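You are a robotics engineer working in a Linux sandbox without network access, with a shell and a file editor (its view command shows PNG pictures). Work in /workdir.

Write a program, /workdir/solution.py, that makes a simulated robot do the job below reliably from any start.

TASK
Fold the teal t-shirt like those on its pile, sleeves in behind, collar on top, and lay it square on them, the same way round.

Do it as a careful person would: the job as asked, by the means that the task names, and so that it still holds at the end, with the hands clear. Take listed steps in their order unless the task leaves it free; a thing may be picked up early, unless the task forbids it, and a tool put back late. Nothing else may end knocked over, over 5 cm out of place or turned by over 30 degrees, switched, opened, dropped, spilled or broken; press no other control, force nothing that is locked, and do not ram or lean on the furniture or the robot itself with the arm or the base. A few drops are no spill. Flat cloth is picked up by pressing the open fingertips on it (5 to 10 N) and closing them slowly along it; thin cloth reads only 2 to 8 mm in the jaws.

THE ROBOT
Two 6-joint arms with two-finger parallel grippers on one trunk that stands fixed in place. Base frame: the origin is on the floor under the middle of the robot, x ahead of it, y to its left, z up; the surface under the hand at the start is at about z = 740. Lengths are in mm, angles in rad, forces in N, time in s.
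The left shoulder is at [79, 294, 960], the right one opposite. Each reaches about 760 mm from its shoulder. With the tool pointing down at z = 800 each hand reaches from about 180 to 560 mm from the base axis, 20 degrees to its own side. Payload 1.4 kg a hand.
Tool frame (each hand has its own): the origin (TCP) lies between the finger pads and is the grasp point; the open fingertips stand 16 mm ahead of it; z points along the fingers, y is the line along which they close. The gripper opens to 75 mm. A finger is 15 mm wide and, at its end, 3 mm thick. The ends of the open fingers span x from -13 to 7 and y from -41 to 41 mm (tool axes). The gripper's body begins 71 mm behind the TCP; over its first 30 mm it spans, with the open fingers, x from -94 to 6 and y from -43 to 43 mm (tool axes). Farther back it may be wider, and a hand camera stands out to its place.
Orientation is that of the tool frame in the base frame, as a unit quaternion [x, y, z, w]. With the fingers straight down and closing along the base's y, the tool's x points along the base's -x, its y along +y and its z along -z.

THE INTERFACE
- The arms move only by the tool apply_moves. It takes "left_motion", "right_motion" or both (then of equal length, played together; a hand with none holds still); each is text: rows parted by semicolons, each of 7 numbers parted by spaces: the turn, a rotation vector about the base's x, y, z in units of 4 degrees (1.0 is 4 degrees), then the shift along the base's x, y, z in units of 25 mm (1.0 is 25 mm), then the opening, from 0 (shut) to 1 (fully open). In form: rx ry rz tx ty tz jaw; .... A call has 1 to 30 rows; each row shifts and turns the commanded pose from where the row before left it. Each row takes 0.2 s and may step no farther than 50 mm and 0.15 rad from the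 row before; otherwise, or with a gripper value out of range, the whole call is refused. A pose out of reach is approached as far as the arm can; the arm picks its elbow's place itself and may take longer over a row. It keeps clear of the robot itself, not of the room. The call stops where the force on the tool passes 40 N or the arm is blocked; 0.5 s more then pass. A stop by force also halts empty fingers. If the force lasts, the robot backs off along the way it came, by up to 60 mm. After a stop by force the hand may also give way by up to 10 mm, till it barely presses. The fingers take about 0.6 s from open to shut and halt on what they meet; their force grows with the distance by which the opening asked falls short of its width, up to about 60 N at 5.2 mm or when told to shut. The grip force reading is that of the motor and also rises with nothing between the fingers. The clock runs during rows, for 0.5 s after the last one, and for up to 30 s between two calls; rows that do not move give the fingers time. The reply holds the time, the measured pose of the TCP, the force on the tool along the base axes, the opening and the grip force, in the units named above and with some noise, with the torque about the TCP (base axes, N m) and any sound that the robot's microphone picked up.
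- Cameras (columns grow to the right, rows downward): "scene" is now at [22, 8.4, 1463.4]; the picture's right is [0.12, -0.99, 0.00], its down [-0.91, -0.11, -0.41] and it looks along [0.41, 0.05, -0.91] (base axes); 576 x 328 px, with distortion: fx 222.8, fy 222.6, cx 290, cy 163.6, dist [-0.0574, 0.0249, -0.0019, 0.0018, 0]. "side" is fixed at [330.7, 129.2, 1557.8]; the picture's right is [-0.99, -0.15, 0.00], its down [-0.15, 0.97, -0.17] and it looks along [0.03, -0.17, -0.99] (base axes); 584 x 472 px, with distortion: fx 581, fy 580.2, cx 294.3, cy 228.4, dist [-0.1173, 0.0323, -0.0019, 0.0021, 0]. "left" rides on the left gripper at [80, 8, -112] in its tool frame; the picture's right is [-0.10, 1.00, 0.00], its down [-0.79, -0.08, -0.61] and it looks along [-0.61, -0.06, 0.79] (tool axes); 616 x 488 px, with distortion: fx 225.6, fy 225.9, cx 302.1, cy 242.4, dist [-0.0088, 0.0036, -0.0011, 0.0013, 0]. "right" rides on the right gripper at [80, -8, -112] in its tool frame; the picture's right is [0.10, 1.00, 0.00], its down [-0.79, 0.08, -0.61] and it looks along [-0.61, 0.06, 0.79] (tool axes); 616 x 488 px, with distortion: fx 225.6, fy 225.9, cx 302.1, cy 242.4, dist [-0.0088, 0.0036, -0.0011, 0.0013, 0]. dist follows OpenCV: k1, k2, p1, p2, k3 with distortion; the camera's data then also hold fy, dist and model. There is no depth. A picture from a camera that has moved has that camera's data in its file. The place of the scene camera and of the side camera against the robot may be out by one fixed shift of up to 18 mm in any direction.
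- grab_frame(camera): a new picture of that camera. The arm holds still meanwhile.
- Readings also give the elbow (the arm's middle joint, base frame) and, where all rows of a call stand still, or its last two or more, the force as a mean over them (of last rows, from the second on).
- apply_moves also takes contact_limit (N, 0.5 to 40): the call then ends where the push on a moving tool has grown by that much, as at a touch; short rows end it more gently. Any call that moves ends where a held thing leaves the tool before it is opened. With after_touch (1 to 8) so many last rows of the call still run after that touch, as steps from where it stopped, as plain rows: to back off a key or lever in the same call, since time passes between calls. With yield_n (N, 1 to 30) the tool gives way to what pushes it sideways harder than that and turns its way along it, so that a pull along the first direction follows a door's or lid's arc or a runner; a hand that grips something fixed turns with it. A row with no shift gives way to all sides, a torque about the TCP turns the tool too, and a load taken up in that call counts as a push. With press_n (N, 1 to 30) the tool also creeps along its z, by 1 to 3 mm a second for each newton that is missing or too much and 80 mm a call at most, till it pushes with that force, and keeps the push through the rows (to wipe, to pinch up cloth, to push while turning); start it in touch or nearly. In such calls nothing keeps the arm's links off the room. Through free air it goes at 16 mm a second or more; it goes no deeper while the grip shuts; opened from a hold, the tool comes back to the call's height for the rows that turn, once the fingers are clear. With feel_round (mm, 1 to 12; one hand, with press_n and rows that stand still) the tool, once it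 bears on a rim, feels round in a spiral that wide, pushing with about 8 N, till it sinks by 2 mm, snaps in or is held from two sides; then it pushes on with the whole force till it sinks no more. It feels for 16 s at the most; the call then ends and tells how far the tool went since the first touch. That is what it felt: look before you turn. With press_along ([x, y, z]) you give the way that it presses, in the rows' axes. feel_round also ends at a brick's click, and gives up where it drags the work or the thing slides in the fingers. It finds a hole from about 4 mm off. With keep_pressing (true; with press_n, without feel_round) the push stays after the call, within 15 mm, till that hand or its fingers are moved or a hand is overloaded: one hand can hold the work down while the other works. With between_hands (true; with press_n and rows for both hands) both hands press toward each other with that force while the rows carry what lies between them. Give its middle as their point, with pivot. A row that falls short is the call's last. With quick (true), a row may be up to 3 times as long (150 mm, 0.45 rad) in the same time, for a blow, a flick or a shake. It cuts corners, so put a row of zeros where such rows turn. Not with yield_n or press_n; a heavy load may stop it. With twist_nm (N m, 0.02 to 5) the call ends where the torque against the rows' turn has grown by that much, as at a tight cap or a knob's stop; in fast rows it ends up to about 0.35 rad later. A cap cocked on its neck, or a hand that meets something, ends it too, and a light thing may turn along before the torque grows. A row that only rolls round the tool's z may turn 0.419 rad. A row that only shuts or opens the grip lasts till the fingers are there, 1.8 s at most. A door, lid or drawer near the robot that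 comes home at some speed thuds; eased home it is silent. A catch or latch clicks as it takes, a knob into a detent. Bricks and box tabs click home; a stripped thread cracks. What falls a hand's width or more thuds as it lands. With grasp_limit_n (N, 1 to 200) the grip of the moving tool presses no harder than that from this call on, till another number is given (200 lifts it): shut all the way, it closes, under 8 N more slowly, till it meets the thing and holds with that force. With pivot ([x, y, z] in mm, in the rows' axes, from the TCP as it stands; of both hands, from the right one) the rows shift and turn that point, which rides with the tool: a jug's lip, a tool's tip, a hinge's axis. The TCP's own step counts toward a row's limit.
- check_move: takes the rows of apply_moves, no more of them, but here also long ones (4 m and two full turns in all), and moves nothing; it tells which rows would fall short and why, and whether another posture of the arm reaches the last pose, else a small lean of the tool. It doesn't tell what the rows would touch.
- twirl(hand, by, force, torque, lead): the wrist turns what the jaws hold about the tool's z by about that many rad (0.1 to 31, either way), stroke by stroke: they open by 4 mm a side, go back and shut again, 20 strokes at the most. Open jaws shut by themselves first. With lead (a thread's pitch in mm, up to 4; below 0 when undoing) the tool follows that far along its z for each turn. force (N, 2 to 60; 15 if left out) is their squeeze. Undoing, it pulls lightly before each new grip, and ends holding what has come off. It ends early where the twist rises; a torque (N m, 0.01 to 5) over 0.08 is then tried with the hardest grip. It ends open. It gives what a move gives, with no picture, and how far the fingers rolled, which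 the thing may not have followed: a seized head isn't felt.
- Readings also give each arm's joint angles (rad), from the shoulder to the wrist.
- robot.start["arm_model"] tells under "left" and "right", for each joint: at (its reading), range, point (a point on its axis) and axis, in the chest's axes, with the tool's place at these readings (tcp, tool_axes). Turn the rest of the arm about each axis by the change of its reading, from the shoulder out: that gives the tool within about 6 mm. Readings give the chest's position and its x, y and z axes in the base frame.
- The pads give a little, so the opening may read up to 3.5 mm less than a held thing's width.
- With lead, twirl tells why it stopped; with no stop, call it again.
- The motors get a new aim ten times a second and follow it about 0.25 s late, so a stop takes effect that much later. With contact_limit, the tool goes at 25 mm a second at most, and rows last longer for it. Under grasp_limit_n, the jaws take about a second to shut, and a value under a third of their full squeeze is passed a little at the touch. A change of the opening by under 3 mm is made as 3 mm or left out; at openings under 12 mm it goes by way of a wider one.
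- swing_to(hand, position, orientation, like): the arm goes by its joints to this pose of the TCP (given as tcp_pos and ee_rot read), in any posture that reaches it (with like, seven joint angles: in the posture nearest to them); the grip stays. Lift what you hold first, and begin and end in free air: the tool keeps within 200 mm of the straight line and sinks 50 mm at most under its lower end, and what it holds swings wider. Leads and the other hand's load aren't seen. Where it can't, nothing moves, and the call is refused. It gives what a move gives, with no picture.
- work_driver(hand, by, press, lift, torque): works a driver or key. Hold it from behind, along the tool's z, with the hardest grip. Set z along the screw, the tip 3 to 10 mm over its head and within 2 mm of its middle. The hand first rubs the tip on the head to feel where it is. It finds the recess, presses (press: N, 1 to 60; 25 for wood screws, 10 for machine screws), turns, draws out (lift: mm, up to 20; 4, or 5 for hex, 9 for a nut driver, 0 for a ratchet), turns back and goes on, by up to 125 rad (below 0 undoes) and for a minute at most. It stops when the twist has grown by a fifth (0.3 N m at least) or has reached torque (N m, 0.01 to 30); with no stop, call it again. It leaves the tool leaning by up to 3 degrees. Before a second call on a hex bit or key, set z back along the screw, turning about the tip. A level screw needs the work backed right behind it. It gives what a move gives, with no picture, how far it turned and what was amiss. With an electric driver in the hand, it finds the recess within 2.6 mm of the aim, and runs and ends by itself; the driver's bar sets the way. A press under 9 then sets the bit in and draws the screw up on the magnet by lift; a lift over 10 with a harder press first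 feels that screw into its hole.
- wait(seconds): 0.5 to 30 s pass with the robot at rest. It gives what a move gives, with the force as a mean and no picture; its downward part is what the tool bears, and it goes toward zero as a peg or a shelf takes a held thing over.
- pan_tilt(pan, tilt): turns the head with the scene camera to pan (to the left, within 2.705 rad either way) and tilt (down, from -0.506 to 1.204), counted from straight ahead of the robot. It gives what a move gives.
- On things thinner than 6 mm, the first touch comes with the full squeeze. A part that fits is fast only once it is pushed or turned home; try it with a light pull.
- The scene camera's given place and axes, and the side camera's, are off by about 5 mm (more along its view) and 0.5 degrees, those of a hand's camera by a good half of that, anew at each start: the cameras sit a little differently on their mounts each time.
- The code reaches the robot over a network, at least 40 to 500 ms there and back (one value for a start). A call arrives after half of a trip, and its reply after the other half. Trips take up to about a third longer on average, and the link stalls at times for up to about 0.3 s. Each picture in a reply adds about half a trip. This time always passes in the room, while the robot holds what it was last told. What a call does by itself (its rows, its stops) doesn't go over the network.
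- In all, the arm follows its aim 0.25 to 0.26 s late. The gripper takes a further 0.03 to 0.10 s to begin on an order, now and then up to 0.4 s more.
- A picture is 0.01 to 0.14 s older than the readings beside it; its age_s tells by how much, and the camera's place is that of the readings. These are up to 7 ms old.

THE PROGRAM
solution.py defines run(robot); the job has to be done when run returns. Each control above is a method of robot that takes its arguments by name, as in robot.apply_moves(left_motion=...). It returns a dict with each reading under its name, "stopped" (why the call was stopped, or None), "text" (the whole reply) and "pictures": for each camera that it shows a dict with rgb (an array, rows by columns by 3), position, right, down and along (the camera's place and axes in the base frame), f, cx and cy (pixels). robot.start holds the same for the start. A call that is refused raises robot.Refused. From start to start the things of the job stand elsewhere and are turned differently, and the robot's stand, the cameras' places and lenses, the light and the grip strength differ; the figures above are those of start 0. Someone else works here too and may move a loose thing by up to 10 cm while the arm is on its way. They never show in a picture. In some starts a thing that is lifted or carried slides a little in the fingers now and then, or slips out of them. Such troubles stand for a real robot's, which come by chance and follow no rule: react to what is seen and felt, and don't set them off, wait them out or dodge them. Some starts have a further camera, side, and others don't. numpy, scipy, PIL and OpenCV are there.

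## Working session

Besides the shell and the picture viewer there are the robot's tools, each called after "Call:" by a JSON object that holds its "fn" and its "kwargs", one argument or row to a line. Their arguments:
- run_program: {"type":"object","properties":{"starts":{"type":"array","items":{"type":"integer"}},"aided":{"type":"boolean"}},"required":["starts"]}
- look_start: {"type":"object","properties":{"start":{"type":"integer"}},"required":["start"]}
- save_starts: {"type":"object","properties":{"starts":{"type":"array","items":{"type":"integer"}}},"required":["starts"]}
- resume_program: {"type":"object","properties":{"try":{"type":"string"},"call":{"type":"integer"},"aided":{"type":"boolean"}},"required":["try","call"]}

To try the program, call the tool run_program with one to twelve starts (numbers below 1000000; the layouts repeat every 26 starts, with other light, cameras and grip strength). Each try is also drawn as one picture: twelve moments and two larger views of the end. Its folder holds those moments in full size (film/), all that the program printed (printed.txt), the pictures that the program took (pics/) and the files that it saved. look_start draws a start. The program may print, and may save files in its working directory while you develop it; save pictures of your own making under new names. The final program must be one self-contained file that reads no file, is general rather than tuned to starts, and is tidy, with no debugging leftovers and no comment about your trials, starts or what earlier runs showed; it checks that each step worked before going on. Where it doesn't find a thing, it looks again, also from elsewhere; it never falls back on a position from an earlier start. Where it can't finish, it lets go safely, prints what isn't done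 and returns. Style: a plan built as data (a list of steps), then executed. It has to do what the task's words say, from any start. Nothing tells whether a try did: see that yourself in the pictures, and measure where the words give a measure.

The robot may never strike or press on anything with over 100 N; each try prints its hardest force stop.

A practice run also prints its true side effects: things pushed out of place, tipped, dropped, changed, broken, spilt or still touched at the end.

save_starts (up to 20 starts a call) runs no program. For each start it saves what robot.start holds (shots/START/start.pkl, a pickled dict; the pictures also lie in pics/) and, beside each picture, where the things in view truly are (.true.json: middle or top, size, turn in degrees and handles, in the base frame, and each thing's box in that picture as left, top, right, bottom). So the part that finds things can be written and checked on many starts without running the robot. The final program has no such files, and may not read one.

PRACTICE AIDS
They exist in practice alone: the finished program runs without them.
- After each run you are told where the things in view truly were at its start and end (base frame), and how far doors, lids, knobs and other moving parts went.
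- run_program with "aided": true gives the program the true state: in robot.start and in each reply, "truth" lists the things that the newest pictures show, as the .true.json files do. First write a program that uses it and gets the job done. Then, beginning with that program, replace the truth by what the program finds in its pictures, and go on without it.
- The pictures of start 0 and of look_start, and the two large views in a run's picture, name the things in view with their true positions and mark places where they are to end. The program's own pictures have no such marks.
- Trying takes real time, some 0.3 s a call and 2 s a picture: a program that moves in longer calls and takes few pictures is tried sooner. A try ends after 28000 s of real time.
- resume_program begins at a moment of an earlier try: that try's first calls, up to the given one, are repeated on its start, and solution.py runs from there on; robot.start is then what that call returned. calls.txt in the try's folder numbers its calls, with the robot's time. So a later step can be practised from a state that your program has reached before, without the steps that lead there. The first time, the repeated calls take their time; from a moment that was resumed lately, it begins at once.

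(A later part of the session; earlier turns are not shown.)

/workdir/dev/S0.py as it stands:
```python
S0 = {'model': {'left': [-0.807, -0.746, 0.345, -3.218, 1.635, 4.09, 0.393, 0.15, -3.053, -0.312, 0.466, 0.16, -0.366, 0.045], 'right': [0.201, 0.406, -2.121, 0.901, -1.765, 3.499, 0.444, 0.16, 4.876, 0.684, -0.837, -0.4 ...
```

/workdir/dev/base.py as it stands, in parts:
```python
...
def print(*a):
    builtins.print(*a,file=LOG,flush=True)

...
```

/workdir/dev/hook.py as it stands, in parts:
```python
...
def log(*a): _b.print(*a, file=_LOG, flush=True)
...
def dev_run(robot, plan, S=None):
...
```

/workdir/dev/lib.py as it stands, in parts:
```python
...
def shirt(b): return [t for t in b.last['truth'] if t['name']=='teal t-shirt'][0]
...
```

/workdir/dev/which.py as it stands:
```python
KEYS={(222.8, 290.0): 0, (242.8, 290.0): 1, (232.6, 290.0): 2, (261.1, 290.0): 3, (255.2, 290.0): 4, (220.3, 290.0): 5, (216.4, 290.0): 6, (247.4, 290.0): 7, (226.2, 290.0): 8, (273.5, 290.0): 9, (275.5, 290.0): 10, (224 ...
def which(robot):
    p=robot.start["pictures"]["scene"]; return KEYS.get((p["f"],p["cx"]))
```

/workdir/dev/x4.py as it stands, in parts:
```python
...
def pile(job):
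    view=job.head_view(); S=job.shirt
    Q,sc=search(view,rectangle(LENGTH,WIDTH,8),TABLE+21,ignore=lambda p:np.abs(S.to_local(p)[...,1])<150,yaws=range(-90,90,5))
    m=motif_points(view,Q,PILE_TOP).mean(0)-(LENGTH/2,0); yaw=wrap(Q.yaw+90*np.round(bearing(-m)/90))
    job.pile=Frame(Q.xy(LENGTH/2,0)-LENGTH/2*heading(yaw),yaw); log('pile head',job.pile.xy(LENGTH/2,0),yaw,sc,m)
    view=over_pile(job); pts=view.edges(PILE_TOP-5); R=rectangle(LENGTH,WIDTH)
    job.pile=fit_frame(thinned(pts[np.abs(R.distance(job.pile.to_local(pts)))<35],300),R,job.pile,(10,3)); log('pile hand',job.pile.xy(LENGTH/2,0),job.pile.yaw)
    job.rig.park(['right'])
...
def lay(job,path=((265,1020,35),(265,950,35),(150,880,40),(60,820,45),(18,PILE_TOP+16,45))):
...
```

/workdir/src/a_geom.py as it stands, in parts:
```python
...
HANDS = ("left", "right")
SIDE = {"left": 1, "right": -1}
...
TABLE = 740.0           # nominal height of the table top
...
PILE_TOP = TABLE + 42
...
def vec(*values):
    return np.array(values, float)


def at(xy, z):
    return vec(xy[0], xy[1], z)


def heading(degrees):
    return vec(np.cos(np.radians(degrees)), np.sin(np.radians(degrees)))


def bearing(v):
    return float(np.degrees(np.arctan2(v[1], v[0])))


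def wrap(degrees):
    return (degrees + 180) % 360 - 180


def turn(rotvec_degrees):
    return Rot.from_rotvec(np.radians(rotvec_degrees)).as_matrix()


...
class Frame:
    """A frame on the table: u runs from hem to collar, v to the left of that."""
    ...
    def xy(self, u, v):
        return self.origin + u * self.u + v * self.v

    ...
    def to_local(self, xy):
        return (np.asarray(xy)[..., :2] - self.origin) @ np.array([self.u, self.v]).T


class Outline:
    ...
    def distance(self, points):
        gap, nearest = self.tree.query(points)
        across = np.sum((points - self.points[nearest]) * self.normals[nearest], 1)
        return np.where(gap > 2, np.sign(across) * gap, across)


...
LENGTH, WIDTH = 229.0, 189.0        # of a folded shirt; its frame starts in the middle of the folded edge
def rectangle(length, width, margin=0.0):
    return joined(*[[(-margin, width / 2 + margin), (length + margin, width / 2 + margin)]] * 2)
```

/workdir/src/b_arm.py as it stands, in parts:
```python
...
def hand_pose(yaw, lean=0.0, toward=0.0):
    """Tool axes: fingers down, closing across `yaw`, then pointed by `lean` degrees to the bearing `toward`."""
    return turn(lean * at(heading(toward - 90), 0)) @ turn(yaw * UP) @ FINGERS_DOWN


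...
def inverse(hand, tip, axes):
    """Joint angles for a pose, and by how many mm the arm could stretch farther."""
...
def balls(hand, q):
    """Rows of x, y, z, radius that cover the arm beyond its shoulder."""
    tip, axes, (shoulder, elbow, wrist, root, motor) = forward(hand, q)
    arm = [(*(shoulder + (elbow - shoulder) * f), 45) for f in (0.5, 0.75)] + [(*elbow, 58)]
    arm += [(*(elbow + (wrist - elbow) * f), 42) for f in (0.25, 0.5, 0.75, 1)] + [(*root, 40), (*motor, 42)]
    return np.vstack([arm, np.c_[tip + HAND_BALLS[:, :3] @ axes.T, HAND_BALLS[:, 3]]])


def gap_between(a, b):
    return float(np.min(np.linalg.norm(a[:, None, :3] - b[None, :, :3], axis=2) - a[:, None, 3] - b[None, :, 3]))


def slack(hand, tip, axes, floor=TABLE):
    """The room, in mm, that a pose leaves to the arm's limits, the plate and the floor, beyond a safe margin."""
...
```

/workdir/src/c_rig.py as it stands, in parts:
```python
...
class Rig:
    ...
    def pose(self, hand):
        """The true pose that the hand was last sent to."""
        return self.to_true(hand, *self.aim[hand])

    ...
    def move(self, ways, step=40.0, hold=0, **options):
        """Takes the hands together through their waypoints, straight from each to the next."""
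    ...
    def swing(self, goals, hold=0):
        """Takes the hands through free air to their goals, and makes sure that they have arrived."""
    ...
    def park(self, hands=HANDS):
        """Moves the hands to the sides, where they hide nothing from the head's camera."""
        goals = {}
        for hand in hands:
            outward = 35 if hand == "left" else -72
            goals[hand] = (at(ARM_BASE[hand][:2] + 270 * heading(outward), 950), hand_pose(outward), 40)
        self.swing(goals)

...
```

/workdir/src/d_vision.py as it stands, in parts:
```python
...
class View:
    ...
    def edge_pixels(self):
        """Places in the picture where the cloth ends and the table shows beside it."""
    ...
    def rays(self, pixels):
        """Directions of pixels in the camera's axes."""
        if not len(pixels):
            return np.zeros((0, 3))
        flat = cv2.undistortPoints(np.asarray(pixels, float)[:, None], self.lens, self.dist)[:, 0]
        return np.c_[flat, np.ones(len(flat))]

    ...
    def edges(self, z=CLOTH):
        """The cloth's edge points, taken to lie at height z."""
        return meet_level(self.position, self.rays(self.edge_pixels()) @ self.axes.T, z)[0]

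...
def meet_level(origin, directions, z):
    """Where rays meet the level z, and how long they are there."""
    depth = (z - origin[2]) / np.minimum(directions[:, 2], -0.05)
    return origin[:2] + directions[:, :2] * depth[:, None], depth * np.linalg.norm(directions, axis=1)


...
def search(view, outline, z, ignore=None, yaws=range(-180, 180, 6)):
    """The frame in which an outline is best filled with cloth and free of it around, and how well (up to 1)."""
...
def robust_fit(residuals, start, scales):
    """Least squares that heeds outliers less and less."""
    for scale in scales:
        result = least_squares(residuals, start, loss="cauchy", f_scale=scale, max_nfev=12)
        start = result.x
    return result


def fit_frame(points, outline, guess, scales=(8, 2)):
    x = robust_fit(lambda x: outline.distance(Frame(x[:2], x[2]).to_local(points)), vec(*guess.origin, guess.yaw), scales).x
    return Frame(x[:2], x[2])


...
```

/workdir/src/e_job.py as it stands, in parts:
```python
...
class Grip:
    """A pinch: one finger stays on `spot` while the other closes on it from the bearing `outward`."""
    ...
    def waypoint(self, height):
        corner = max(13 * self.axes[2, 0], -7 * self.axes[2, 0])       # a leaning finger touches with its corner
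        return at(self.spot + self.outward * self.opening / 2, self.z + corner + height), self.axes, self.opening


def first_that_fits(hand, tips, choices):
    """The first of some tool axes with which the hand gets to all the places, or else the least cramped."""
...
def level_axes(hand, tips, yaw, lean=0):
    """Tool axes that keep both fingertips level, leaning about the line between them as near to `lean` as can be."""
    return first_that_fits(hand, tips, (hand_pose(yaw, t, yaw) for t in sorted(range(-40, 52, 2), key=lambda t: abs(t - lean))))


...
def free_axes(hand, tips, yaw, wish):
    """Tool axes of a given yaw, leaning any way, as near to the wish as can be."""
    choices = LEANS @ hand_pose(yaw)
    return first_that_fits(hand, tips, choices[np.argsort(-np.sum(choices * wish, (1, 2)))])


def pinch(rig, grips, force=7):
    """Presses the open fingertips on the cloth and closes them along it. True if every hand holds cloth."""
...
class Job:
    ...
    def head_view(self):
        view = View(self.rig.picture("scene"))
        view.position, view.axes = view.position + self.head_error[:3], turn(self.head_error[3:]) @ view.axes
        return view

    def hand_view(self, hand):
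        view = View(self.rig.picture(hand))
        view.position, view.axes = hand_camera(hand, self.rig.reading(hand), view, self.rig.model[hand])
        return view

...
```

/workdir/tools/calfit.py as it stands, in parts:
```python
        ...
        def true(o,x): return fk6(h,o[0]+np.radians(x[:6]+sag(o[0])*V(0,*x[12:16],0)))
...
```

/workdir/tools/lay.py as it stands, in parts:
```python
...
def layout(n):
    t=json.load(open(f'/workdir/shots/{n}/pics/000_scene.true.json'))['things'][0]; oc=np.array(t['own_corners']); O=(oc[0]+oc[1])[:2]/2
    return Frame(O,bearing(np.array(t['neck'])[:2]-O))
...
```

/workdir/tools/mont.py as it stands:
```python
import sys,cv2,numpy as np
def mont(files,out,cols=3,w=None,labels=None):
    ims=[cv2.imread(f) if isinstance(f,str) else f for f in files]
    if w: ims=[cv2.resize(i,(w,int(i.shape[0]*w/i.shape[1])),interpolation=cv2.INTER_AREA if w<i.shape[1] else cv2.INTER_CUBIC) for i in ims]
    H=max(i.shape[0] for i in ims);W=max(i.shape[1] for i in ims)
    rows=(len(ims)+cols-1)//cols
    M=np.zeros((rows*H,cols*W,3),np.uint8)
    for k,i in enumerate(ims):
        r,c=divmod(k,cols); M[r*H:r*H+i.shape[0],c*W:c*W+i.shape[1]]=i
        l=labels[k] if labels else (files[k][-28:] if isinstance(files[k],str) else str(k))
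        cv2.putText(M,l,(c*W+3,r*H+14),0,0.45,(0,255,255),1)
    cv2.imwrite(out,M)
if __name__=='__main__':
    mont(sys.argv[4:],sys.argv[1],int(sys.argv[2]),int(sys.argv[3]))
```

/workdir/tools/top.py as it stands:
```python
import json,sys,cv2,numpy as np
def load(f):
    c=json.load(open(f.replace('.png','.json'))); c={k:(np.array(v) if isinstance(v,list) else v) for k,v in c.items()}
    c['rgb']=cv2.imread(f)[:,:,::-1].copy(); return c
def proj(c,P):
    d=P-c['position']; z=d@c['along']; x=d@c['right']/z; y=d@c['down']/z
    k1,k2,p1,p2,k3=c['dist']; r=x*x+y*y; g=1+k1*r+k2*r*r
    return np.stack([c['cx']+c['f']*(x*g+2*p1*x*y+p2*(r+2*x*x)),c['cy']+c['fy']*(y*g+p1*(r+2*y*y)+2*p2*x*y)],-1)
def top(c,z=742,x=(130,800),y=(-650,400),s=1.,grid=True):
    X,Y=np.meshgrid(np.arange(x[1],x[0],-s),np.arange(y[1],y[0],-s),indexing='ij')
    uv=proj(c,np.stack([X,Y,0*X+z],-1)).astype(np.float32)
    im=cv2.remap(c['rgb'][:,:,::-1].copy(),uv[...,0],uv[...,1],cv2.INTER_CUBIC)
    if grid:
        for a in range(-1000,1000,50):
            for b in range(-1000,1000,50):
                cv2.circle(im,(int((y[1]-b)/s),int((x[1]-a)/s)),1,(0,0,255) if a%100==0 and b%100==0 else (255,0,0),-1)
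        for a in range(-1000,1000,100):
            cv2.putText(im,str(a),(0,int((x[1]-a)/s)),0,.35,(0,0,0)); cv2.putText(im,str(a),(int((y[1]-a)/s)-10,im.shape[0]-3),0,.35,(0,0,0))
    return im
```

```bash
cd /workdir && cat dev/hook.py dev/x4.py dev/x5.py dev/x6.py dev/mkres.py build.sh
```

```text
# ================= DEV ONLY
import time as _time, builtins as _b
np.set_printoptions(precision=1, suppress=True, linewidth=250)
_LOG = open('log.txt', 'w')
def log(*a): _b.print(*a, file=_LOG, flush=True)
class Spy:
    def __init__(s, robot, n0=0): s.r = robot; s.start = robot.start; s.Refused = robot.Refused; s.n = n0; s.truth = robot.start.get('truth'); s.job = None
    def __getattr__(s, name):
        f = getattr(s.r, name)
        def call(**k):
            import sys
            fr = sys._getframe(1); who = []
            while fr and len(who) < 5:
                if fr.f_code.co_name not in ('play', 'move', 'picture', '<dictcomp>', '<listcomp>'): who.append(fr.f_code.co_name)
                fr = fr.f_back
            L = f(**k); s.n += 1; s.truth = L.get('truth', s.truth)
            o = f"[{s.n}] {'<'.join(who[:2])} {k.get('camera', '')}"
            if 't' in L:
                o += f" t={L['t']:.0f}"
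                for h in HANDS:
                    if h + '_motion' in k:
                        rig = s.job.rig; R = Rot.from_quat(L[h + '_ee_rot']).as_matrix(); p = np.array(L[h + '_tcp_pos']) + R @ TCP_TO_TIP
                        o += f" |{h[0]}{k[h + '_motion'].count(';') + 1} {rig.to_true(h, p, R)[0].round()} e{(p - rig.aim[h][0]).round()} F{np.round(L[h + '_ft_force'])} w{L[h + '_gripper_width']} g{L[h + '_grasp_force']:.0f}".replace('. ', ' ').replace('.]', ']')
                if L.get('stopped'): o += ' STOP ' + str(L['stopped'])
                for l in L['text'].split('\n'):
                    if not l.startswith(('stops so', 't:', 'left_', 'right_', 'left joints', 'right joints', 'chest', 'head pan')) and l.strip() and not L.get('stopped'): o += '\n     >> ' + l[:200]
            log(o)
            return L
        return call
def say(job):
    sp = job.rig.robot
    if job.shirt: log('   shirt', job.shirt.origin, round(job.shirt.yaw, 1))
    for t in sp.truth or []:
        if t['name'] == 'teal t-shirt': log('   truth', {k: t[k] for k in ('own_corners', 'neck', 'top_z') if k in t})
def dump(job):
    log('STATE', repr(dict(model={h: job.rig.model[h].round(3).tolist() for h in HANDS}, head=job.head_error.round(3).tolist(),
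        shirt=[*job.shirt.origin.round(1).tolist(), round(job.shirt.yaw, 2)], pile=job.pile and [*job.pile.origin.round(1).tolist(), round(job.pile.yaw, 2)], state=job.state, n=job.rig.robot.n,
        aim={h: (job.rig.aim[h][0].round(3).tolist(), Rot.from_matrix(job.rig.aim[h][1]).as_quat().round(6).tolist()) for h in HANDS})))
def restore(job, S):
    job.rig.model = {h: np.array(S['model'][h]) for h in HANDS}; job.head_error = np.array(S['head']); job.shirt = Frame(S['shirt'][:2], S['shirt'][2]); job.state = S['state']
    job.pile = S['pile'] and Frame(S['pile'][:2], S['pile'][2])
    job.rig.aim = {h: (np.array(S['aim'][h][0]), Rot.from_quat(S['aim'][h][1]).as_matrix()) for h in HANDS}; job.rig.robot.n = S['n']
def side(job):
    try: job.rig.picture('side')
    except Exception as e: log('no side', e)
def dev_run(robot, plan, S=None):
    t0 = _time.time(); sp = Spy(robot); job = sp.job = Job(sp)
    if S: restore(job, S)
    say(job)
    for name, step, arguments in plan:
        log('==', name); c = _time.process_time()
        try: step(job, *arguments)
        except Trouble as e: log('TROUBLE', e); _b.print('TROUBLE', name, e); break
        except Exception as e:
            import traceback; log(traceback.format_exc()); _b.print('BUG', name, repr(e)[:100]); break
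        dump(job); side(job); say(job); log('   cpu %.1f' % (_time.process_time() - c))
    log('wall', _time.time() - t0)
    return job
def run(robot): dev_run(robot, PLAN)
def sleeve(job,hand,d=18,z=14,opening=14,zs=14,k=.5,vB=-42):
    rig=job.rig; side=SIDE[hand]
    job.track(job.head_view(), lambda u, v: side * v > -50)
    rig.swing({hand: job.side_grip(hand, job.shirt.xy(332, side * 238)).waypoint(90)}, hold=1)
    job.track(job.hand_view(hand), lambda u, v: (side * v > 0) & (u > 100))
    S=job.shirt; grip = job.side_grip(hand, S.xy(332, side * 238)); target=at(S.xy(332+d, side * vB), TABLE + z)
    inward = S.yaw - side * 90
    pinch(rig,{hand:grip})
    beyond = at(target[:2]+40 * heading(inward), TABLE+zs)
    axes = free_axes(hand, [target], S.yaw, hand_pose(S.yaw, 30, inward + 180))
    rig.move({hand: arc(rig.pose(hand), (target, axes), 14, k)})
    rig.move({hand: [(target, axes, opening)]})
    axes = free_axes(hand, [beyond, beyond + 30 * UP], S.yaw, axes)
    rig.move({hand: [(beyond, axes, opening), (beyond + 30 * UP, axes, opening)]}, step=15)
    rig.move({hand: [(beyond + 80 * UP, free_axes(hand, [beyond + 80 * UP], S.yaw, axes), opening)]})
    job.state[hand]='folded'; rig.park([hand])
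def over_pile(job):
    Q=job.pile; tip=at(Q.xy(140,-15),945)
    job.rig.swing({'right':(tip,free_axes('right',[tip],Q.yaw-90,hand_pose(Q.yaw-90,20,Q.yaw)),0)},hold=1)
    return job.hand_view('right')
def pile(job):
    view=job.head_view(); S=job.shirt
    Q,sc=search(view,rectangle(LENGTH,WIDTH,8),TABLE+21,ignore=lambda p:np.abs(S.to_local(p)[...,1])<150,yaws=range(-90,90,5))
    m=motif_points(view,Q,PILE_TOP).mean(0)-(LENGTH/2,0); yaw=wrap(Q.yaw+90*np.round(bearing(-m)/90))
    job.pile=Frame(Q.xy(LENGTH/2,0)-LENGTH/2*heading(yaw),yaw); log('pile head',job.pile.xy(LENGTH/2,0),yaw,sc,m)
    view=over_pile(job); pts=view.edges(PILE_TOP-5); R=rectangle(LENGTH,WIDTH)
    job.pile=fit_frame(thinned(pts[np.abs(R.distance(job.pile.to_local(pts)))<35],300),R,job.pile,(10,3)); log('pile hand',job.pile.xy(LENGTH/2,0),job.pile.yaw)
    job.rig.park(['right'])
def strip(job):
    view=job.head_view(); O=job.outline(); S=job.shirt
    job.shirt=search(view,O,CLOTH+4,ignore=lambda p:np.abs(S.to_local(p)[...,1])>200,yaws=S.yaw+np.arange(-12,13,3))[0]
    job.track(view,lambda u,v:u>-50); return job.shirt
def half2(job,k=.5,uB=396):
    rig=job.rig; shirt=strip(job); grips={};ways={}
    for hand, side in SIDE.items():
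        spot = shirt.xy(26, side * 70)
        axes = level_axes(hand, [at(spot-20*shirt.u, TABLE), at(spot-20*shirt.u, TABLE + 60)], shirt.yaw - side * 90, 25)
        grips[hand] = Grip(spot, shirt.yaw + 180, axes, 40, TABLE + 3)
    rig.swing({h: g.waypoint(70) for h, g in grips.items()}, hold=1)
    pinch(rig, grips)
    for hand, side in SIDE.items():
        target = at(shirt.xy(uB, side * 70), TABLE + 26)
        axes = first_that_fits(hand, [target,target+at(35*shirt.u,0)], (turn(-t * at(shirt.v, 0)) @ grips[hand].axes for t in range(0, 60, 2)))
        ways[hand] = arc(rig.pose(hand), (target, axes), 20, k)
    rig.move(ways)
    rig.move({h: [(*rig.pose(h), 16)] for h in HANDS})
    rig.move({h: [(ways[h][-1][0] + at(32 * shirt.u, 0), ways[h][-1][1], 16),(ways[h][-1][0] + at(25 * shirt.u+s*20*shirt.v, 35), ways[h][-1][1], 16),
                  (ways[h][-1][0] + at(s * 80 * shirt.v - 30 * shirt.u, 90), ways[h][-1][1], 16)] for h, s in SIDE.items()}, step=18)
    rig.park()
def half1(job,k=.5,uB=396):
    rig=job.rig; S=strip(job); target=at(S.xy(uB,0),TABLE+26); beyond=target+at(32*S.u,0)
    hand=min(HANDS,key=lambda h:np.linalg.norm(target[:2]-ARM_BASE[h][:2])); side=SIDE[hand]; spot=S.xy(26,0)
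    g=Grip(spot,S.yaw+180,level_axes(hand,[at(spot-20*S.u,TABLE),at(spot-20*S.u,TABLE+60)],S.yaw-side*90,10),40,TABLE+1)
    rig.swing({hand:g.waypoint(70)},hold=1); pinch(rig,{hand:g})
    axes=free_axes(hand,[target,beyond],S.yaw-side*90,g.axes)
    rig.move({hand:arc(rig.pose(hand),(target,axes),20,k)}); rig.move({hand:[(target,axes,16)]})
    rig.move({hand:[(beyond,axes,16),(beyond+at(-8*S.u,35),axes,16),(beyond+at(-50*S.u,90),axes,16)]},step=18); rig.park([hand])
def find_packet(job):
    view=job.head_view(); S=job.shirt; R=rectangle(LENGTH,WIDTH)
    P,sc=search(view,R,TABLE+12,ignore=lambda p:np.abs(S.to_local(p)[...,1])>170,yaws=S.yaw+np.arange(-12,13,4))
    pts=view.edges(TABLE+8); loc=P.to_local(pts); P=fit_frame(pts[(np.abs(R.distance(loc))<30)&(loc[:,0]<150)],R,P,(10,4)); log('packet',P.origin,P.yaw,sc)
    return P
def pick(job,bite=36,opening=56):
    rig=job.rig; P=find_packet(job); spot=P.xy(bite,0)
    g=Grip(spot,P.yaw+180,level_axes('right',[at(spot,TABLE),at(spot,TABLE+80)],P.yaw+90),opening,TABLE+6)
    rig.swing({'right':g.waypoint(70)},hold=1)
    pinch(rig,{'right':g})
    tip,axes=rig.pose('right')
    way=[(at(P.xy(u,0),z),free_axes('right',[at(P.xy(u,0),z)],P.yaw+90,axes),0) for u,z in ((45,790),(110,900),(150,1010))]
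    rig.move({'right':way},step=25)
def lay(job,path=((265,1020,35),(265,950,35),(150,880,40),(60,820,45),(18,PILE_TOP+16,45))):
    rig=job.rig; Q=job.pile
    def wp(u,z,lean):
        tip=at(Q.xy(u,0),z); return tip,free_axes('right',[tip],Q.yaw-90,hand_pose(Q.yaw-90,lean,Q.yaw)),0
    rig.swing({'right':wp(*path[0])},hold=3); job.head_view()
    rig.move({'right':[wp(*p) for p in path[1:]]},step=14)
    tip,axes=rig.pose('right')
    rig.move({'right':[(tip,axes,24)]})
    rig.move({'right':[(tip-at(Q.u*35,-10),axes,24),(tip-at(Q.u*30,-90),axes,24)]},step=15)
    over_pile(job)
def run(robot):
    n=which(robot)
    dev_run(robot,[PLAN[0],('l',sleeve,('left',)),('r',sleeve,('right',)),('pile',pile,()),('half',half2 if n in (0,8,9) else half1,()),('pick',pick,()),('lay',lay,())])
DIAG=40; TRAIL=185
def slide(job,c=130,zt=25,zp=26):
    rig=job.rig; P=find_packet(job); Q=job.pile
    D=Frame(P.xy(0,-94),P.yaw+DIAG); E=Frame(Q.xy(0,-94),Q.yaw+DIAG)
    spot=D.xy(42,0)
    g=Grip(spot,D.yaw+180,level_axes('right',[at(spot,TABLE),at(spot,TABLE+80)],D.yaw-90),54,TABLE+4)
    rig.swing({'right':g.waypoint(70)},hold=1); pinch(rig,{'right':g})
    H0=D.xy(36,0); R0=H0+TRAIL*D.u; R1=E.xy(36+TRAIL,0); C=R1+c*E.u
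    a0=wrap(bearing(R0-C)-D.yaw)
    path=[(R0,D.yaw+a0*f) for f in np.linspace(0,1,int(abs(a0)/5)+2)]
    for f in np.linspace(0,1,41)[1:]:
        path.append(((1-f)**2*R0+2*f*(1-f)*C+f*f*R1,bearing((1-f)*(R0-C)+f*(C-R1))))
    way=[]
    for R,a in path:
        H=R-TRAIL*heading(a); gap=rectangle(LENGTH,WIDTH).distance(Q.to_local(H)[None])[0]
        z=np.interp(gap,[20,110],[PILE_TOP+zp,TABLE+zt]); tip=at(H,z)
        way.append((tip,free_axes('right',[tip],a-90,hand_pose(a-90,35,a)),0))
    n=len(way); cuts=[0,n-36,n-26,n-17,n-9,n]
    for i,j in zip(cuts,cuts[1:]):
        rig.move({'right':way[i:j]},step=18); job.head_view(); job.hand_view('right')
    tip,axes=rig.pose('right')
    rig.move({'right':[(tip,axes,26)]})
    rig.move({'right':[(tip-at(E.u*35,-10),axes,26),(tip-at(E.u*30,-90),axes,26)]},step=15)
    over_pile(job); rig.park(['right']); job.head_view()
def run(robot): dev_run(robot,[('slide',slide,())],S0)
def flip(job,bite=34,opening=54,half=68):
    rig=job.rig; P=find_packet(job); grips={}
    for hand, side in SIDE.items():
        spot = P.xy(bite, side * half); mid=spot-opening/2*P.u
        grips[hand] = Grip(spot, P.yaw + 180, level_axes(hand, [at(mid, TABLE), at(mid, TABLE + 60)], P.yaw - side * 90, 25), opening, TABLE + 4)
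    rig.swing({h: g.waypoint(70) for h, g in grips.items()}, hold=1); pinch(rig, grips)
    T=Frame((280,20),0)
    def both(F,u,z,lean,opening=0,v=half+2):
        o={}
        for h,s in SIDE.items():
            tip=at(F.xy(u,s*v),z); o[h]=(tip,free_axes(h,[tip],F.yaw-s*90,turn(-lean*at(F.v,0))@hand_pose(F.yaw-s*90,25,F.yaw-s*90)),opening)
        return o
    def go(L,step): rig.move({h:[w[h] for w in L] for h in HANDS},step=step)
    go([both(P,45,790,0),both(P,100,900,10),both(P,90,1010,10),both(T,10,1010,0),both(T,10,1010,0),both(T,10,1010,0)],22); job.head_view(); job.hand_view('right')
    go([both(T,30,960,0),both(T,110,865,-5),both(T,180,795,-15),both(T,222,TABLE+22,-20)],14)
    rig.move({h:[(*rig.pose(h),36)] for h in HANDS})
    go([both(T,255,TABLE+26,-20,36),both(T,262,TABLE+70,-10,36),both(T,240,TABLE+110,0,36,130)],18)
    rig.park(); job.shirt=Frame(T.xy(235,0),180)
DIAG=40; TRAIL=185
def slide(job,c=150,zt=25,zh=170):
    rig=job.rig; P=find_packet(job); Q=job.pile
    D=Frame(P.xy(0,-94),P.yaw+DIAG); E=Frame(Q.xy(0,-94),Q.yaw+DIAG)
    spot=D.xy(42,0); y0=D.yaw+90
    g=Grip(spot,D.yaw+180,level_axes('right',[at(spot,TABLE),at(spot,TABLE+80)],D.yaw-90),54,TABLE+4)
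    rig.swing({'right':g.waypoint(70)},hold=1); pinch(rig,{'right':g})
    H0=D.xy(36,0); R0=H0+TRAIL*D.u; R1=E.xy(440,0); C=R1+60*E.u
    a0=wrap(bearing(R0-C)-D.yaw)
    path=[(R0,D.yaw+a0*f) for f in np.linspace(0,1,int(abs(a0)/5)+2)]; n0=len(path)
    for f in np.linspace(0,1,41)[1:]:
        path.append(((1-f)**2*R0+2*f*(1-f)*C+f*f*R1,bearing((1-f)*(R0-C)+f*(C-R1))))
    way=[]
    def wp(H,z,a,lean=35):
        tip=at(H,z); return (tip,free_axes('right',[tip],a-90,hand_pose(a-90,lean,a)),0)
    for R,a in path:
        gap=np.linalg.norm(R-Q.xy(LENGTH,WIDTH/2)); h=np.interp(np.linalg.norm(R-R1),[200,380],[zh,zt]); way.append(wp(R-np.interp(h,[25,170],[TRAIL,120])*heading(a),TABLE+h,a,20))
    way+=[wp(E.xy(u,0),z,E.yaw) for u,z in ((260,TABLE+zh),(200,TABLE+zh-10),(110,PILE_TOP+65),(30,PILE_TOP+24))]
    n=len(way); cuts=[0,n0,n-20,n-4,n-2,n]
    for i,j in zip(cuts,cuts[1:]):
        rig.move({'right':way[i:j]},step=18); job.head_view()
    tip,axes=rig.pose('right')
    rig.move({'right':[(tip,axes,32)]})
    rig.move({'right':[(tip-at(E.u*35,-10),axes,32),(tip-at(E.u*30,-90),axes,32)]},step=15)
    over_pile(job); rig.park(['right']); job.head_view()
def run(robot): dev_run(robot,[('flip',flip,()),('slide',slide,())],S0)
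import sys
# mkres.py run index -> prints the STATE line as python
L=[l for l in open(f'/workdir/runs/{sys.argv[1]}/log.txt') if l.startswith('STATE')]
s=L[int(sys.argv[2])][6:].strip(); print('S0 =',s); print('resume at call',eval(s)['n'],file=sys.stderr)
#!/bin/bash
# build.sh [extra dev files...]
cd /workdir; cat src/[a-z]_*.py "$@" > solution.py; python3 -c "import ast;ast.parse(open('solution.py').read())"
```

View /workdir/start0/pics/000_side.png

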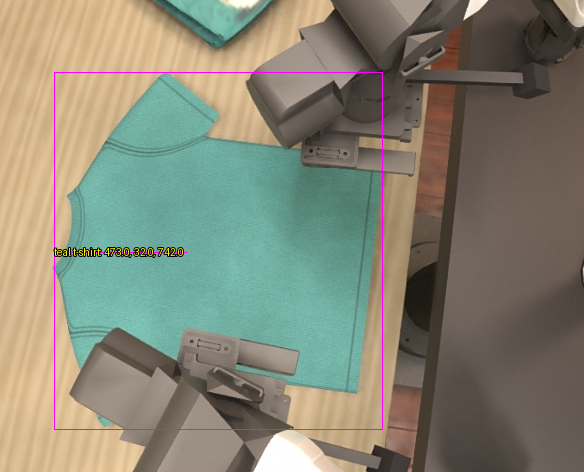

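```bash
cd /workdir && cat tools/lay.py tools/seq.py tools/res.py; cat shots/9/pics/000_side.true.json 2>/dev/null | head -c 2500 || ls shots/9; ls runs | tail -30; grep -v '^\[' runs/017_start9/log.txt | cut -c1-260
```

```text
import json,numpy as np
exec(''.join(open(f).read() for f in sorted(__import__('glob').glob('/workdir/src/[a-z]_*.py'))))
np.set_printoptions(precision=1,suppress=True,linewidth=200)
def layout(n):
    t=json.load(open(f'/workdir/shots/{n}/pics/000_scene.true.json'))['things'][0]; oc=np.array(t['own_corners']); O=(oc[0]+oc[1])[:2]/2
    return Frame(O,bearing(np.array(t['neck'])[:2]-O))
import sys,glob; sys.path.insert(0,'/workdir/tools')
from top import load
from mont import mont
def states(d): return [eval(l[6:]) for l in open(f'/workdir/runs/{d}/log.txt') if l.startswith('STATE')]
def pics(d,c): return sorted(f for f in glob.glob(f'/workdir/runs/{d}/pics/*_{c}.png') if '/000_' not in f)
def headview(f,S):
    v=View(load(f)); e=np.array(S['head']); v.position=v.position+e[:3]; v.axes=turn(e[3:])@v.axes; return v
# seq.py run cols width cams [from]: scene pictures rectified to top view, hand pictures raw
exec(open('/workdir/tools/lay.py').read())
import os; from top import top
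d=sys.argv[1]; cams=sys.argv[4].split(',')
fs=sorted(f for c in cams for f in pics(d,c))[int(sys.argv[5]) if len(sys.argv)>5 else 0:]
X=eval(os.environ.get('X','(200,780)'));Y=eval(os.environ.get('Y','(-620,160)'))
mont([top(load(f),z=float(os.environ.get('Z',770)),x=X,y=Y,grid=False) if 'scene' in f or 'side' in f else cv2.imread(f) for f in fs],'/workdir/view/a.png',int(sys.argv[2]),int(sys.argv[3]),[os.path.basename(f)[:-4] for f in fs])
# res.py run starts... : packet (side), hanging (scene), result (hand, in pile frame)
import sys,glob,cv2,os; sys.path.insert(0,'/workdir/tools')
from mont import mont
from top import *
def rect(c,O,yaw,z,us=(290,-60),vs=(160,-160),box=True):
    a=np.radians(yaw);U=np.array([np.cos(a),np.sin(a)]);W=np.array([-U[1],U[0]])
    u,v=np.meshgrid(np.arange(us[0],us[1],-1.),np.arange(vs[0],vs[1],-1.),indexing='ij'); P=O+u[...,None]*U+v[...,None]*W
    uv=proj(c,np.dstack([P,0*u+z])).astype(np.float32); im=cv2.remap(c['rgb'][:,:,::-1].copy(),uv[...,0],uv[...,1],cv2.INTER_CUBIC)
    if box: cv2.rectangle(im,(vs[0]-94,us[0]-229),(vs[0]+94,us[0]),(0,0,255),1)
    return im
if __name__=='__main__':
  rows=[[],[],[]];lab=[]
  for s in sys.argv[2:]:
    d=f'/workdir/runs/{sys.argv[1]}_start{s}'; L=open(d+'/log.txt').read().split('\n')
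    S=eval([l for l in L if l.startswith('STATE')][-1][6:]); f=lambda c:sorted(glob.glob(d+f'/pics/*{c}.png'))
    rows[0].append(rect(load(f('side')[-3]),np.array(S['shirt'][:2]),S['shirt'][2],752,(510,160),box=False) if len(f('side'))>3 else np.zeros((350,320,3),np.uint8))
    rows[1].append(cv2.imread(f('scene')[-1])[30:205,270:430])
    rows[2].append(rect(load(f('right')[-1]),np.array(S['pile'][:2]),S['pile'][2],797))
  mont(sum(rows,[]),'/workdir/view/a.png',len(rows[0]),240,sys.argv[2:]*3)
{"time_s": 0.0, "things": [{"name": "teal t-shirt", "centre": [490.0, 33.0, 742.0], "corners": [[254.0, -126.0, 742.0], [597.0, -223.0, 743.0], [613.0, 282.0, 743.0], [264.0, 207.0, 742.0]], "top_z": 748.0, "own_corners": [[254.0, -126.0, 742.0], [264.0, 207.0, 742.0], [613.0, 282.0, 743.0], [597.0, -223.0, 743.0]], "lies_open": 1.0, "neck": [693.0, 27.0, 742.0], "box": [78, 53, 418, 397]}, {"name": "folded teal t-shirt", "centre": [423.0, -406.0, 771.0], "size": [189.0, 229.0, 21.0], "yaw": -117.0, "tilt": 0, "foot_top_z": [761.0, 782.0], "box": [413, -9, 523, 86]}, {"name": "folded teal t-shirt", "centre": [432.0, -403.0, 750.0], "size": [189.0, 229.0, 21.0], "yaw": -119.0, "tilt": 0, "foot_top_z": [738.0, 762.0], "box": [408, 14, 416, 34]}]}009_start8
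009_start9
010_start8
011_start8
012_start0
012_start1
012_start11
012_start4
012_start8
012_start9
013_start0
013_start1
013_start11
013_start4
013_start8
013_start9
014_start0
014_start1
014_start11
014_start4
014_start8
014_start9
015_start0
015_start1
015_start11
015_start4
015_start8
015_start9
016_start9
017_start9
   shirt [274.9  38.3] 2.5
   truth {'own_corners': [[702.0, 1.0, 758.0], [684.0, 143.0, 766.0], [625.0, 18.0, 754.0], [619.0, 94.0, 755.0]], 'neck': [696.0, 54.0, 742.0], 'top_z': 774.0}
== flip
packet [505.7  42.8] 7.6337429503653516 0.8387720808463587
STATE {'model': {'left': [-0.807, -0.746, 0.345, -3.218, 1.635, 4.09, 0.393, 0.15, -3.053, -0.312, 0.466, 0.16, -0.366, 0.045], 'right': [0.201, 0.406, -2.121, 0.901, -1.765, 3.499, 0.444, 0.16, 4.876, 0.684, -0.837, -0.411, -0.35, -0.009]}, 'head': [-0.963, -
   shirt [515.  20.] 180.0
   truth {'own_corners': [[358.0, -48.0, 742.0], [380.0, 94.0, 744.0], [381.0, -23.0, 755.0], [414.0, 42.0, 753.0]], 'neck': [326.0, -12.0, 742.0], 'top_z': 780.0}
   cpu 0.5
== slide
packet [552.4  12.7] 179.4563872304193 0.8581349789093269
TROUBLE the right hand cannot get to its place
wall 237.25532937049866
```

```bash
cd /workdir && cat > /tmp/t.py <<'E'
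exec(open('/workdir/tools/lay.py').read())
for n in range(26):
    S=layout(n); T=[t for c in ('scene','side') if __import__('os').path.exists(f'/workdir/shots/{n}/pics/000_{c}.true.json') for t in json.load(open(f'/workdir/shots/{n}/pics/000_{c}.true.json'))['things'] if t['name'].startswith('folded')]
    top=[t for t in T if t['centre'][2]>760]; bot=[t for t in T if t['centre'][2]<760]
    o=f'{n:2d} hem {S.origin.round()} {S.yaw:5.0f}'
    if top:
        t=top[0]; C=np.array(t['centre'][:2]); psi=t['yaw']+90; o+=f' pile {C} {psi:4.0f} mism {wrap(bearing(vec(400,-190)-C)-psi-90):4.0f} d {np.linalg.norm(vec(400,-190)-C):.0f}'
        if bot: o+=f" bot {Frame(C,psi).to_local(np.array(bot[0]['centre'])).round()} {bot[0]['yaw']-t['yaw']}"
    print(o)
E
python3 /tmp/t.py; cat dev/S0.py | cut -c1-100; python3 dev/mkres.py 015_start9 4 | cut -c1-50; cat tools/top.py tools/mont.py
```

```text
 0 hem [242.  28.]     1
 1 hem [256. -34.]     7 pile [ 403. -489.]   31 mism  -30 d 299 bot [7. 2.] -3.0
 2 hem [ 304. -164.]    23 pile [ 441. -503.]   20 mism  -13 d 316 bot [12.  5.] -2.0
 3 hem [ 195. -118.]     7 pile [ 382. -457.]   23 mism  -27 d 268 bot [10.  3.] -2.0
 4 hem [281. -58.]    12 pile [ 352. -499.]    2 mism  -11 d 313 bot [10.  5.] -3.0
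 5 hem [228. -94.]    -2 pile [ 457. -447.]  -14 mism   27 d 263 bot [9. 2.] -2.0
 6 hem [197. 163.]    -8 pile [ 424. -302.]  -19 mism   31 d 115 bot [9. 5.] -3.0
 7 hem [288.  96.]     2 pile [ 498. -426.]  -18 mism   41 d 256 bot [8. 5.] -2.0
 8 hem [268.  24.]    -3 pile [ 456. -390.]   23 mism   -7 d 208 bot [10.  4.] -3.0
 9 hem [259.  40.]    -2 pile [ 423. -406.]  -27 mism   33 d 217 bot [7. 7.] -2.0
10 hem [ 211. -120.]     4 pile [ 508. -469.]  -12 mism   33 d 299 bot [10.  0.] -3.0
11 hem [242.  53.]    -4 pile [ 325. -495.]   18 mism  -32 d 314 bot [12.  8.] -2.0
12 hem [220. -58.]     3 pile [ 463. -567.]  -18 mism   27 d 382
13 hem [310. -95.]    13
14 hem [220.   0.]    -9 pile [ 397. -492.]   23 mism  -24 d 302 bot [10.  3.] -2.0
15 hem [213.  51.]    15 pile [ 427. -409.]  -14 mism   21 d 221
16 hem [ 305. -171.]    12 pile [ 391. -522.]    0 mism   -2 d 332 bot [10.  3.] -2.0
17 hem [240. -34.]    16 pile [ 381. -488.]  -15 mism   11 d 299 bot [8. 3.] -3.0
18 hem [274. -46.]   -16
19 hem [268.  10.]    23 pile [ 403. -380.]   16 mism  -15 d 190 bot [13.  9.] -3.0
20 hem [372. 124.]   -19
21 hem [278. 146.]   -11 pile [ 397. -353.]  -21 mism   20 d 163 bot [7. 6.] -2.0
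22 hem [226.  48.]    15 pile [ 460. -399.]    5 mism   11 d 217 bot [13.  6.] -2.0
23 hem [292.  56.]   -22 pile [ 523. -467.]   10 mism   14 d 303 bot [13. 10.] -2.0
24 hem [229. -64.]     2 pile [ 360. -378.]    4 mism  -16 d 192 bot [12.  6.] -3.0
25 hem [222.  62.]   -12 pile [ 428. -429.]  -25 mism   32 d 241 bot [6. 7.] -3.0
S0 = {'model': {'left': [-0.807, -0.746, 0.345, -3.218, 1.635, 4.09, 0.393, 0.15, -3.053, -0.312, 0.
S0 = {'model': {'left': [-0.807, -0.746, 0.345, -3
import json,sys,cv2,numpy as np
def load(f):
    c=json.load(open(f.replace('.png','.json'))); c={k:(np.array(v) if isinstance(v,list) else v) for k,v in c.items()}
    c['rgb']=cv2.imread(f)[:,:,::-1].copy(); return c
def proj(c,P):
    d=P-c['position']; z=d@c['along']; x=d@c['right']/z; y=d@c['down']/z
    k1,k2,p1,p2,k3=c['dist']; r=x*x+y*y; g=1+k1*r+k2*r*r
    return np.stack([c['cx']+c['f']*(x*g+2*p1*x*y+p2*(r+2*x*x)),c['cy']+c['fy']*(y*g+p1*(r+2*y*y)+2*p2*x*y)],-1)
def top(c,z=742,x=(130,800),y=(-650,400),s=1.,grid=True):
    X,Y=np.meshgrid(np.arange(x[1],x[0],-s),np.arange(y[1],y[0],-s),indexing='ij')
    uv=proj(c,np.stack([X,Y,0*X+z],-1)).astype(np.float32)
    im=cv2.remap(c['rgb'][:,:,::-1].copy(),uv[...,0],uv[...,1],cv2.INTER_CUBIC)
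    if grid:
        for a in range(-1000,1000,50):
            for b in range(-1000,1000,50):
                cv2.circle(im,(int((y[1]-b)/s),int((x[1]-a)/s)),1,(0,0,255) if a%100==0 and b%100==0 else (255,0,0),-1)
        for a in range(-1000,1000,100):
            cv2.putText(im,str(a),(0,int((x[1]-a)/s)),0,.35,(0,0,0)); cv2.putText(im,str(a),(int((y[1]-a)/s)-10,im.shape[0]-3),0,.35,(0,0,0))
    return im
import sys,cv2,numpy as np
def mont(files,out,cols=3,w=None,labels=None):
    ims=[cv2.imread(f) if isinstance(f,str) else f for f in files]
    if w: ims=[cv2.resize(i,(w,int(i.shape[0]*w/i.shape[1])),interpolation=cv2.INTER_AREA if w<i.shape[1] else cv2.INTER_CUBIC) for i in ims]
    H=max(i.shape[0] for i in ims);W=max(i.shape[1] for i in ims)
    rows=(len(ims)+cols-1)//cols
    M=np.zeros((rows*H,cols*W,3),np.uint8)
    for k,i in enumerate(ims):
        r,c=divmod(k,cols); M[r*H:r*H+i.shape[0],c*W:c*W+i.shape[1]]=i
        l=labels[k] if labels else (files[k][-28:] if isinstance(files[k],str) else str(k))
        cv2.putText(M,l,(c*W+3,r*H+14),0,0.45,(0,255,255),1)
    cv2.imwrite(out,M)
if __name__=='__main__':
    mont(sys.argv[4:],sys.argv[1],int(sys.argv[2]),int(sys.argv[3]))resume at call 65
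```

```bash
cd /workdir && ls runs/017_start9 runs/017_start9/film | head -30; python3 -c "
import sys; sys.path.insert(0,'tools'); from mont import mont; import glob,cv2
f=sorted(glob.glob('runs/017_start9/film/*'))
print(cv2.imread(f[0]).shape)
mont([f[2],f[4],f[6],f[8]],'view/a.png',2,520)"
```

```text
runs/017_start9:
calls.txt
film
film.png
log.txt
pics
printed.txt
solution.py

runs/017_start9/film:
00_103s.png
01_109s.png
02_109s.png
03_115s.png
04_127s.png
05_128s.png
06_128s.png
07_135s.png
08_143s.png
09_144s.png
10_152s.png
11_153s.png
(400, 640, 3)
```

View /workdir/view/a.png

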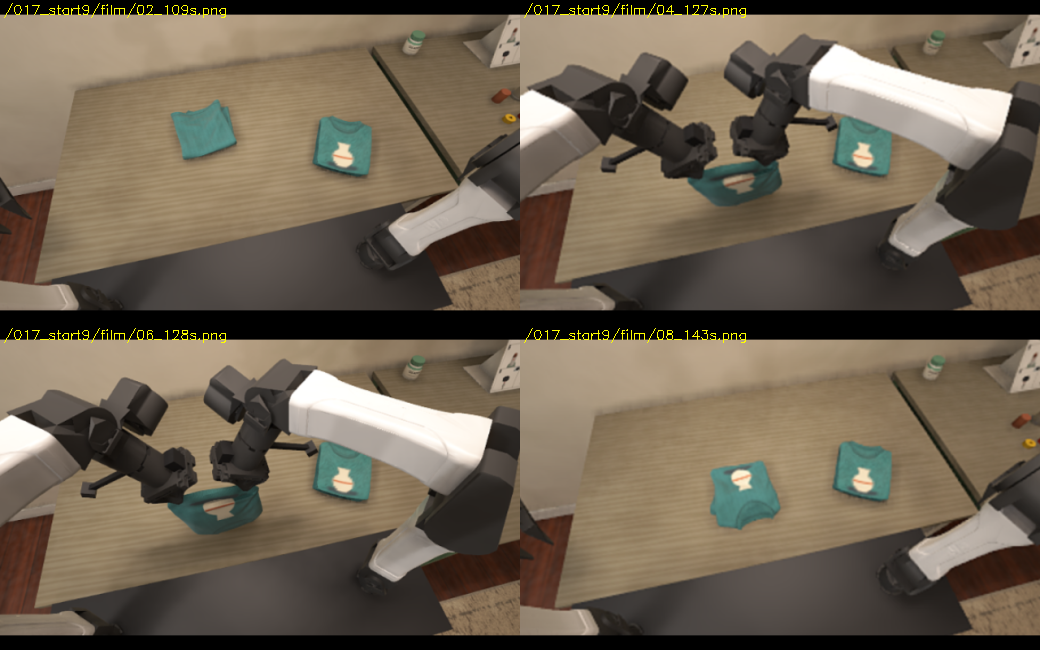

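```bash
cd /workdir && cat > dev/x7.py <<'E'
DIAG=40; TRAIL=180
def box_fit(view,Q,top=PILE_TOP,margin=0,ignore=None):
    R=rectangle(LENGTH,WIDTH,margin); rays=view.rays(view.edge_pixels())@view.axes.T
    lo,hi=(meet_level(view.position,rays,z)[0] for z in (TABLE+5,top-5))
    d=lambda F:np.minimum(R.distance(F.to_local(lo)),R.distance(F.to_local(hi)))
    k=np.abs(d(Q))<35; lo,hi=lo[k],hi[k]
    r=robust_fit(lambda x:d(Frame(x[:2],x[2])),vec(*Q.origin,Q.yaw),(10,3)); log('   box res',np.median(r.fun).round(1),np.median(np.abs(r.fun)).round(1),len(lo)); return Frame(r.x[:2],r.x[2])
def centre(F): return F.xy(LENGTH/2,0)
def by_centre(c,yaw): return Frame(c-LENGTH/2*heading(yaw),yaw)
def tell_pile(job):
    for t in job.rig.robot.truth or []:
        if t['name'].startswith('folded'): log('   true pile',t['centre'],t['yaw']+90)
    log('   pile',centre(job.pile),round(job.pile.yaw,1))
def see_pile(job,top=PILE_TOP):
    job.pile=box_fit(job.head_view(),job.pile,top); tell_pile(job)
def seek_packet(job,guess,span=40):
    view=job.head_view(); R=rectangle(LENGTH,WIDTH); Q=job.pile
    P,sc=search(view,R,TABLE+12,ignore=lambda p:np.linalg.norm(p-centre(Q),axis=-1)<150,yaws=guess+np.arange(-span,span+1,5))
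    pts=view.edges(TABLE+8); loc=P.to_local(pts); P=fit_frame(pts[(np.abs(R.distance(loc))<30)&(loc[:,0]<150)],R,P,(10,4)); log('packet',P.origin,P.yaw,sc)
    return P
def turn_packet(job,G=Frame((525,70),135)):
    rig=job.rig; P=seek_packet(job,job.shirt.yaw,15); hand='left'
    D=Frame(P.xy(0,94),P.yaw-DIAG); E=Frame(G.xy(0,94),G.yaw-DIAG); spot=D.xy(42,0)
    g=Grip(spot,D.yaw+180,level_axes(hand,[at(spot,TABLE),at(spot,TABLE+80)],D.yaw-90),54,TABLE+4)
    rig.swing({hand:g.waypoint(70)},hold=1); pinch(rig,{hand:g})
    R0,R1=D.xy(36+TRAIL,0),E.xy(36+TRAIL,0); b=D.yaw+wrap(bearing(R0-R1)-D.yaw)
    path=[(R0,a) for a in np.linspace(D.yaw,b,int(abs(b-D.yaw)/6)+2)]+[(R0+f*(R1-R0),b) for f in np.linspace(0,1,16)[1:]]+[(R1,a) for a in np.linspace(b,E.yaw,int(abs(b-E.yaw)/6)+2)[1:]]
    way=[]
    for R,a in path:
        tip=at(R-TRAIL*heading(a),TABLE+22); way.append((tip,free_axes(hand,[tip],a-90,hand_pose(a-90)),0))
    rig.move({hand:way},step=22); tip,axes=rig.pose(hand)
    rig.move({hand:[(tip,axes,36)]}); rig.move({hand:[(tip-at(E.u*30,-6),axes,36),(tip-at(E.u*30,-90),axes,36)]},step=18); rig.park([hand])
    job.shirt=seek_packet(job,G.yaw)
def push_pile(job,goal):
    rig=job.rig; Q=job.pile; hand='right'; shift=goal-centre(Q); du,dv=shift@Q.u,shift@Q.v; s=np.sign(dv)
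    touch=centre(Q)-shift/abs(dv)*(WIDTH/2); best=None
    tips=[at(touch-s*40*Q.v,TABLE+100),at(touch-s*40*Q.v,TABLE+8),at(touch+shift,TABLE+8),at(touch+shift-s*40*Q.v,TABLE+110)]
    axes=first_that_fits(hand,tips,(hand_pose(Q.yaw+k*s*90,t,Q.yaw+s*90) for t in (0,5,-5,10,-10,15,20,25,30) for k in (-1,1)))
    front=7 if axes[:2,0]@(s*Q.v)>0 else 13; log('push',shift,front,[round(slack(hand,t,axes)) for t in tips],axes[:,2])
    tips=[t-at(s*front*Q.v,0) for t in tips]
    rig.swing({hand:(tips[0],axes,75)},hold=1); rig.move({hand:[(tips[1],axes,75)]},step=20); job.hand_view(hand)
    rig.move({hand:[(tips[2],axes,75)]},step=12); job.hand_view(hand)
    rig.move({hand:[(at(tips[3],TABLE+12),axes,75),(tips[3],axes,75)]},step=25); rig.park([hand])
    job.pile=by_centre(goal,Q.yaw)
def fetch(job):
    see_pile(job); job.home=job.pile; Q=job.pile; c=centre(Q)
    a=Q.yaw+90+np.clip(wrap(bearing(vec(400,-190)-c)-Q.yaw-90),-25,25); push_pile(job,c+heading(a)*(-190-c[1])/heading(a)[1]); see_pile(job)
def back(job):
    push_pile(job,centre(job.home)); see_pile(job,PILE_TOP+20)
def lay2(job,bite=34,opening=54,half=68):
    rig=job.rig; P=seek_packet(job,job.shirt.yaw,10); Q=job.pile; grips={}; B=Frame(P.origin,P.yaw-180)
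    for hand, side in SIDE.items():
        spot = B.xy(-bite, side * half); mid=spot+opening/2*B.u
        grips[hand] = Grip(spot, B.yaw, level_axes(hand, [at(mid, TABLE), at(mid, TABLE + 60)], B.yaw - side * 90, 25), opening, TABLE + 4)
    rig.swing({h: g.waypoint(70) for h, g in grips.items()}, hold=1); pinch(rig, grips)
    def both(F,u,z,lean,opening=0,v=half+2):
        o={}
        for h,s in SIDE.items():
            tip=at(F.xy(u,s*v),z); o[h]=(tip,free_axes(h,[tip],F.yaw-s*90,turn(-lean*at(F.v,0))@hand_pose(F.yaw-s*90,25,F.yaw-s*90)),opening)
        log('  wp',[round(slack(h,*o[h][:2])) for h in HANDS],round(gap_between(*[balls(h,inverse(h,*o[h][:2])[0]) for h in HANDS])))
        return o
    def go(L,step): rig.move({h:[w[h] for w in L] for h in HANDS},step=step)
    a,b=B.xy(-110,0),Q.xy(225,0); H=PILE_TOP+255
    go([both(B,-45,790,0),both(B,-100,900,0),both(B,-110,H,0)]+[both(Frame(a+f*(b-a),B.yaw+f*wrap(Q.yaw-B.yaw)),0,H,0) for f in (.25,.5,.75,1,1,1,1)],22); job.head_view()
    go([both(Q,225,PILE_TOP+215,0),both(Q,160,PILE_TOP+125,5),both(Q,90,PILE_TOP+55,15),both(Q,45,PILE_TOP+22,20)],14); job.head_view()
    rig.move({h:[(*rig.pose(h),36)] for h in HANDS})
    go([both(Q,12,PILE_TOP+26,20,36),both(Q,5,PILE_TOP+70,10,36),both(Q,25,PILE_TOP+110,0,36,130)],18)
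    rig.park(); job.head_view(); tell_pile(job)
def run(robot): dev_run(robot,[('see',see_pile,()),('turn',turn_packet,()),('fetch',fetch,()),('lay',lay2,()),('back',back,())],S0)
E
python3 dev/mkres.py 015_start9 4 > dev/S0.py; ./build.sh dev/hook.py dev/which.py dev/x4.py dev/S0.py dev/x7.py
```

```text
resume at call 65
```

Call:
{"fn": "resume_program", "kwargs": {
  "try": "015_start9",
  "call": 65,
  "aided": true
}}

```text
start 9: the program ran to its end; ended at 213 s after 50 calls; force stops 0; side effects: none; picture: runs/018_start9/film.png
truly, at the start (base frame, mm): teal t-shirt middle [490.0, 33.0, 742.0], its own corners (two of the hem, then the upper outer ends) [[254.0, -126.0, 742.0], [264.0, 207.0, 742.0], [613.0, 282.0, 743.0], [597.0, -223.0, 743.0]], the middle of its top edge [693.0, 27.0, 742.0], 100% lying open; folded teal t-shirt middle [423.0, -406.0, 771.0], turned -117.0 degrees; folded teal t-shirt middle [432.0, -403.0, 750.0], turned -119.0 degrees
truly, at the end (base frame, mm): teal t-shirt middle [404.0, -411.0, 793.0], its own corners (two of the hem, then the upper outer ends) [[509.0, -395.0, 785.0], [381.0, -486.0, 742.0], [465.0, -451.0, 786.0], [439.0, -444.0, 789.0]], the middle of its top edge [493.0, -467.0, 783.0], 30% lying open; folded teal t-shirt middle [419.0, -395.0, 771.0], turned -125.0 degrees; folded teal t-shirt middle [427.0, -391.0, 750.0], turned -123.0 degrees
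```

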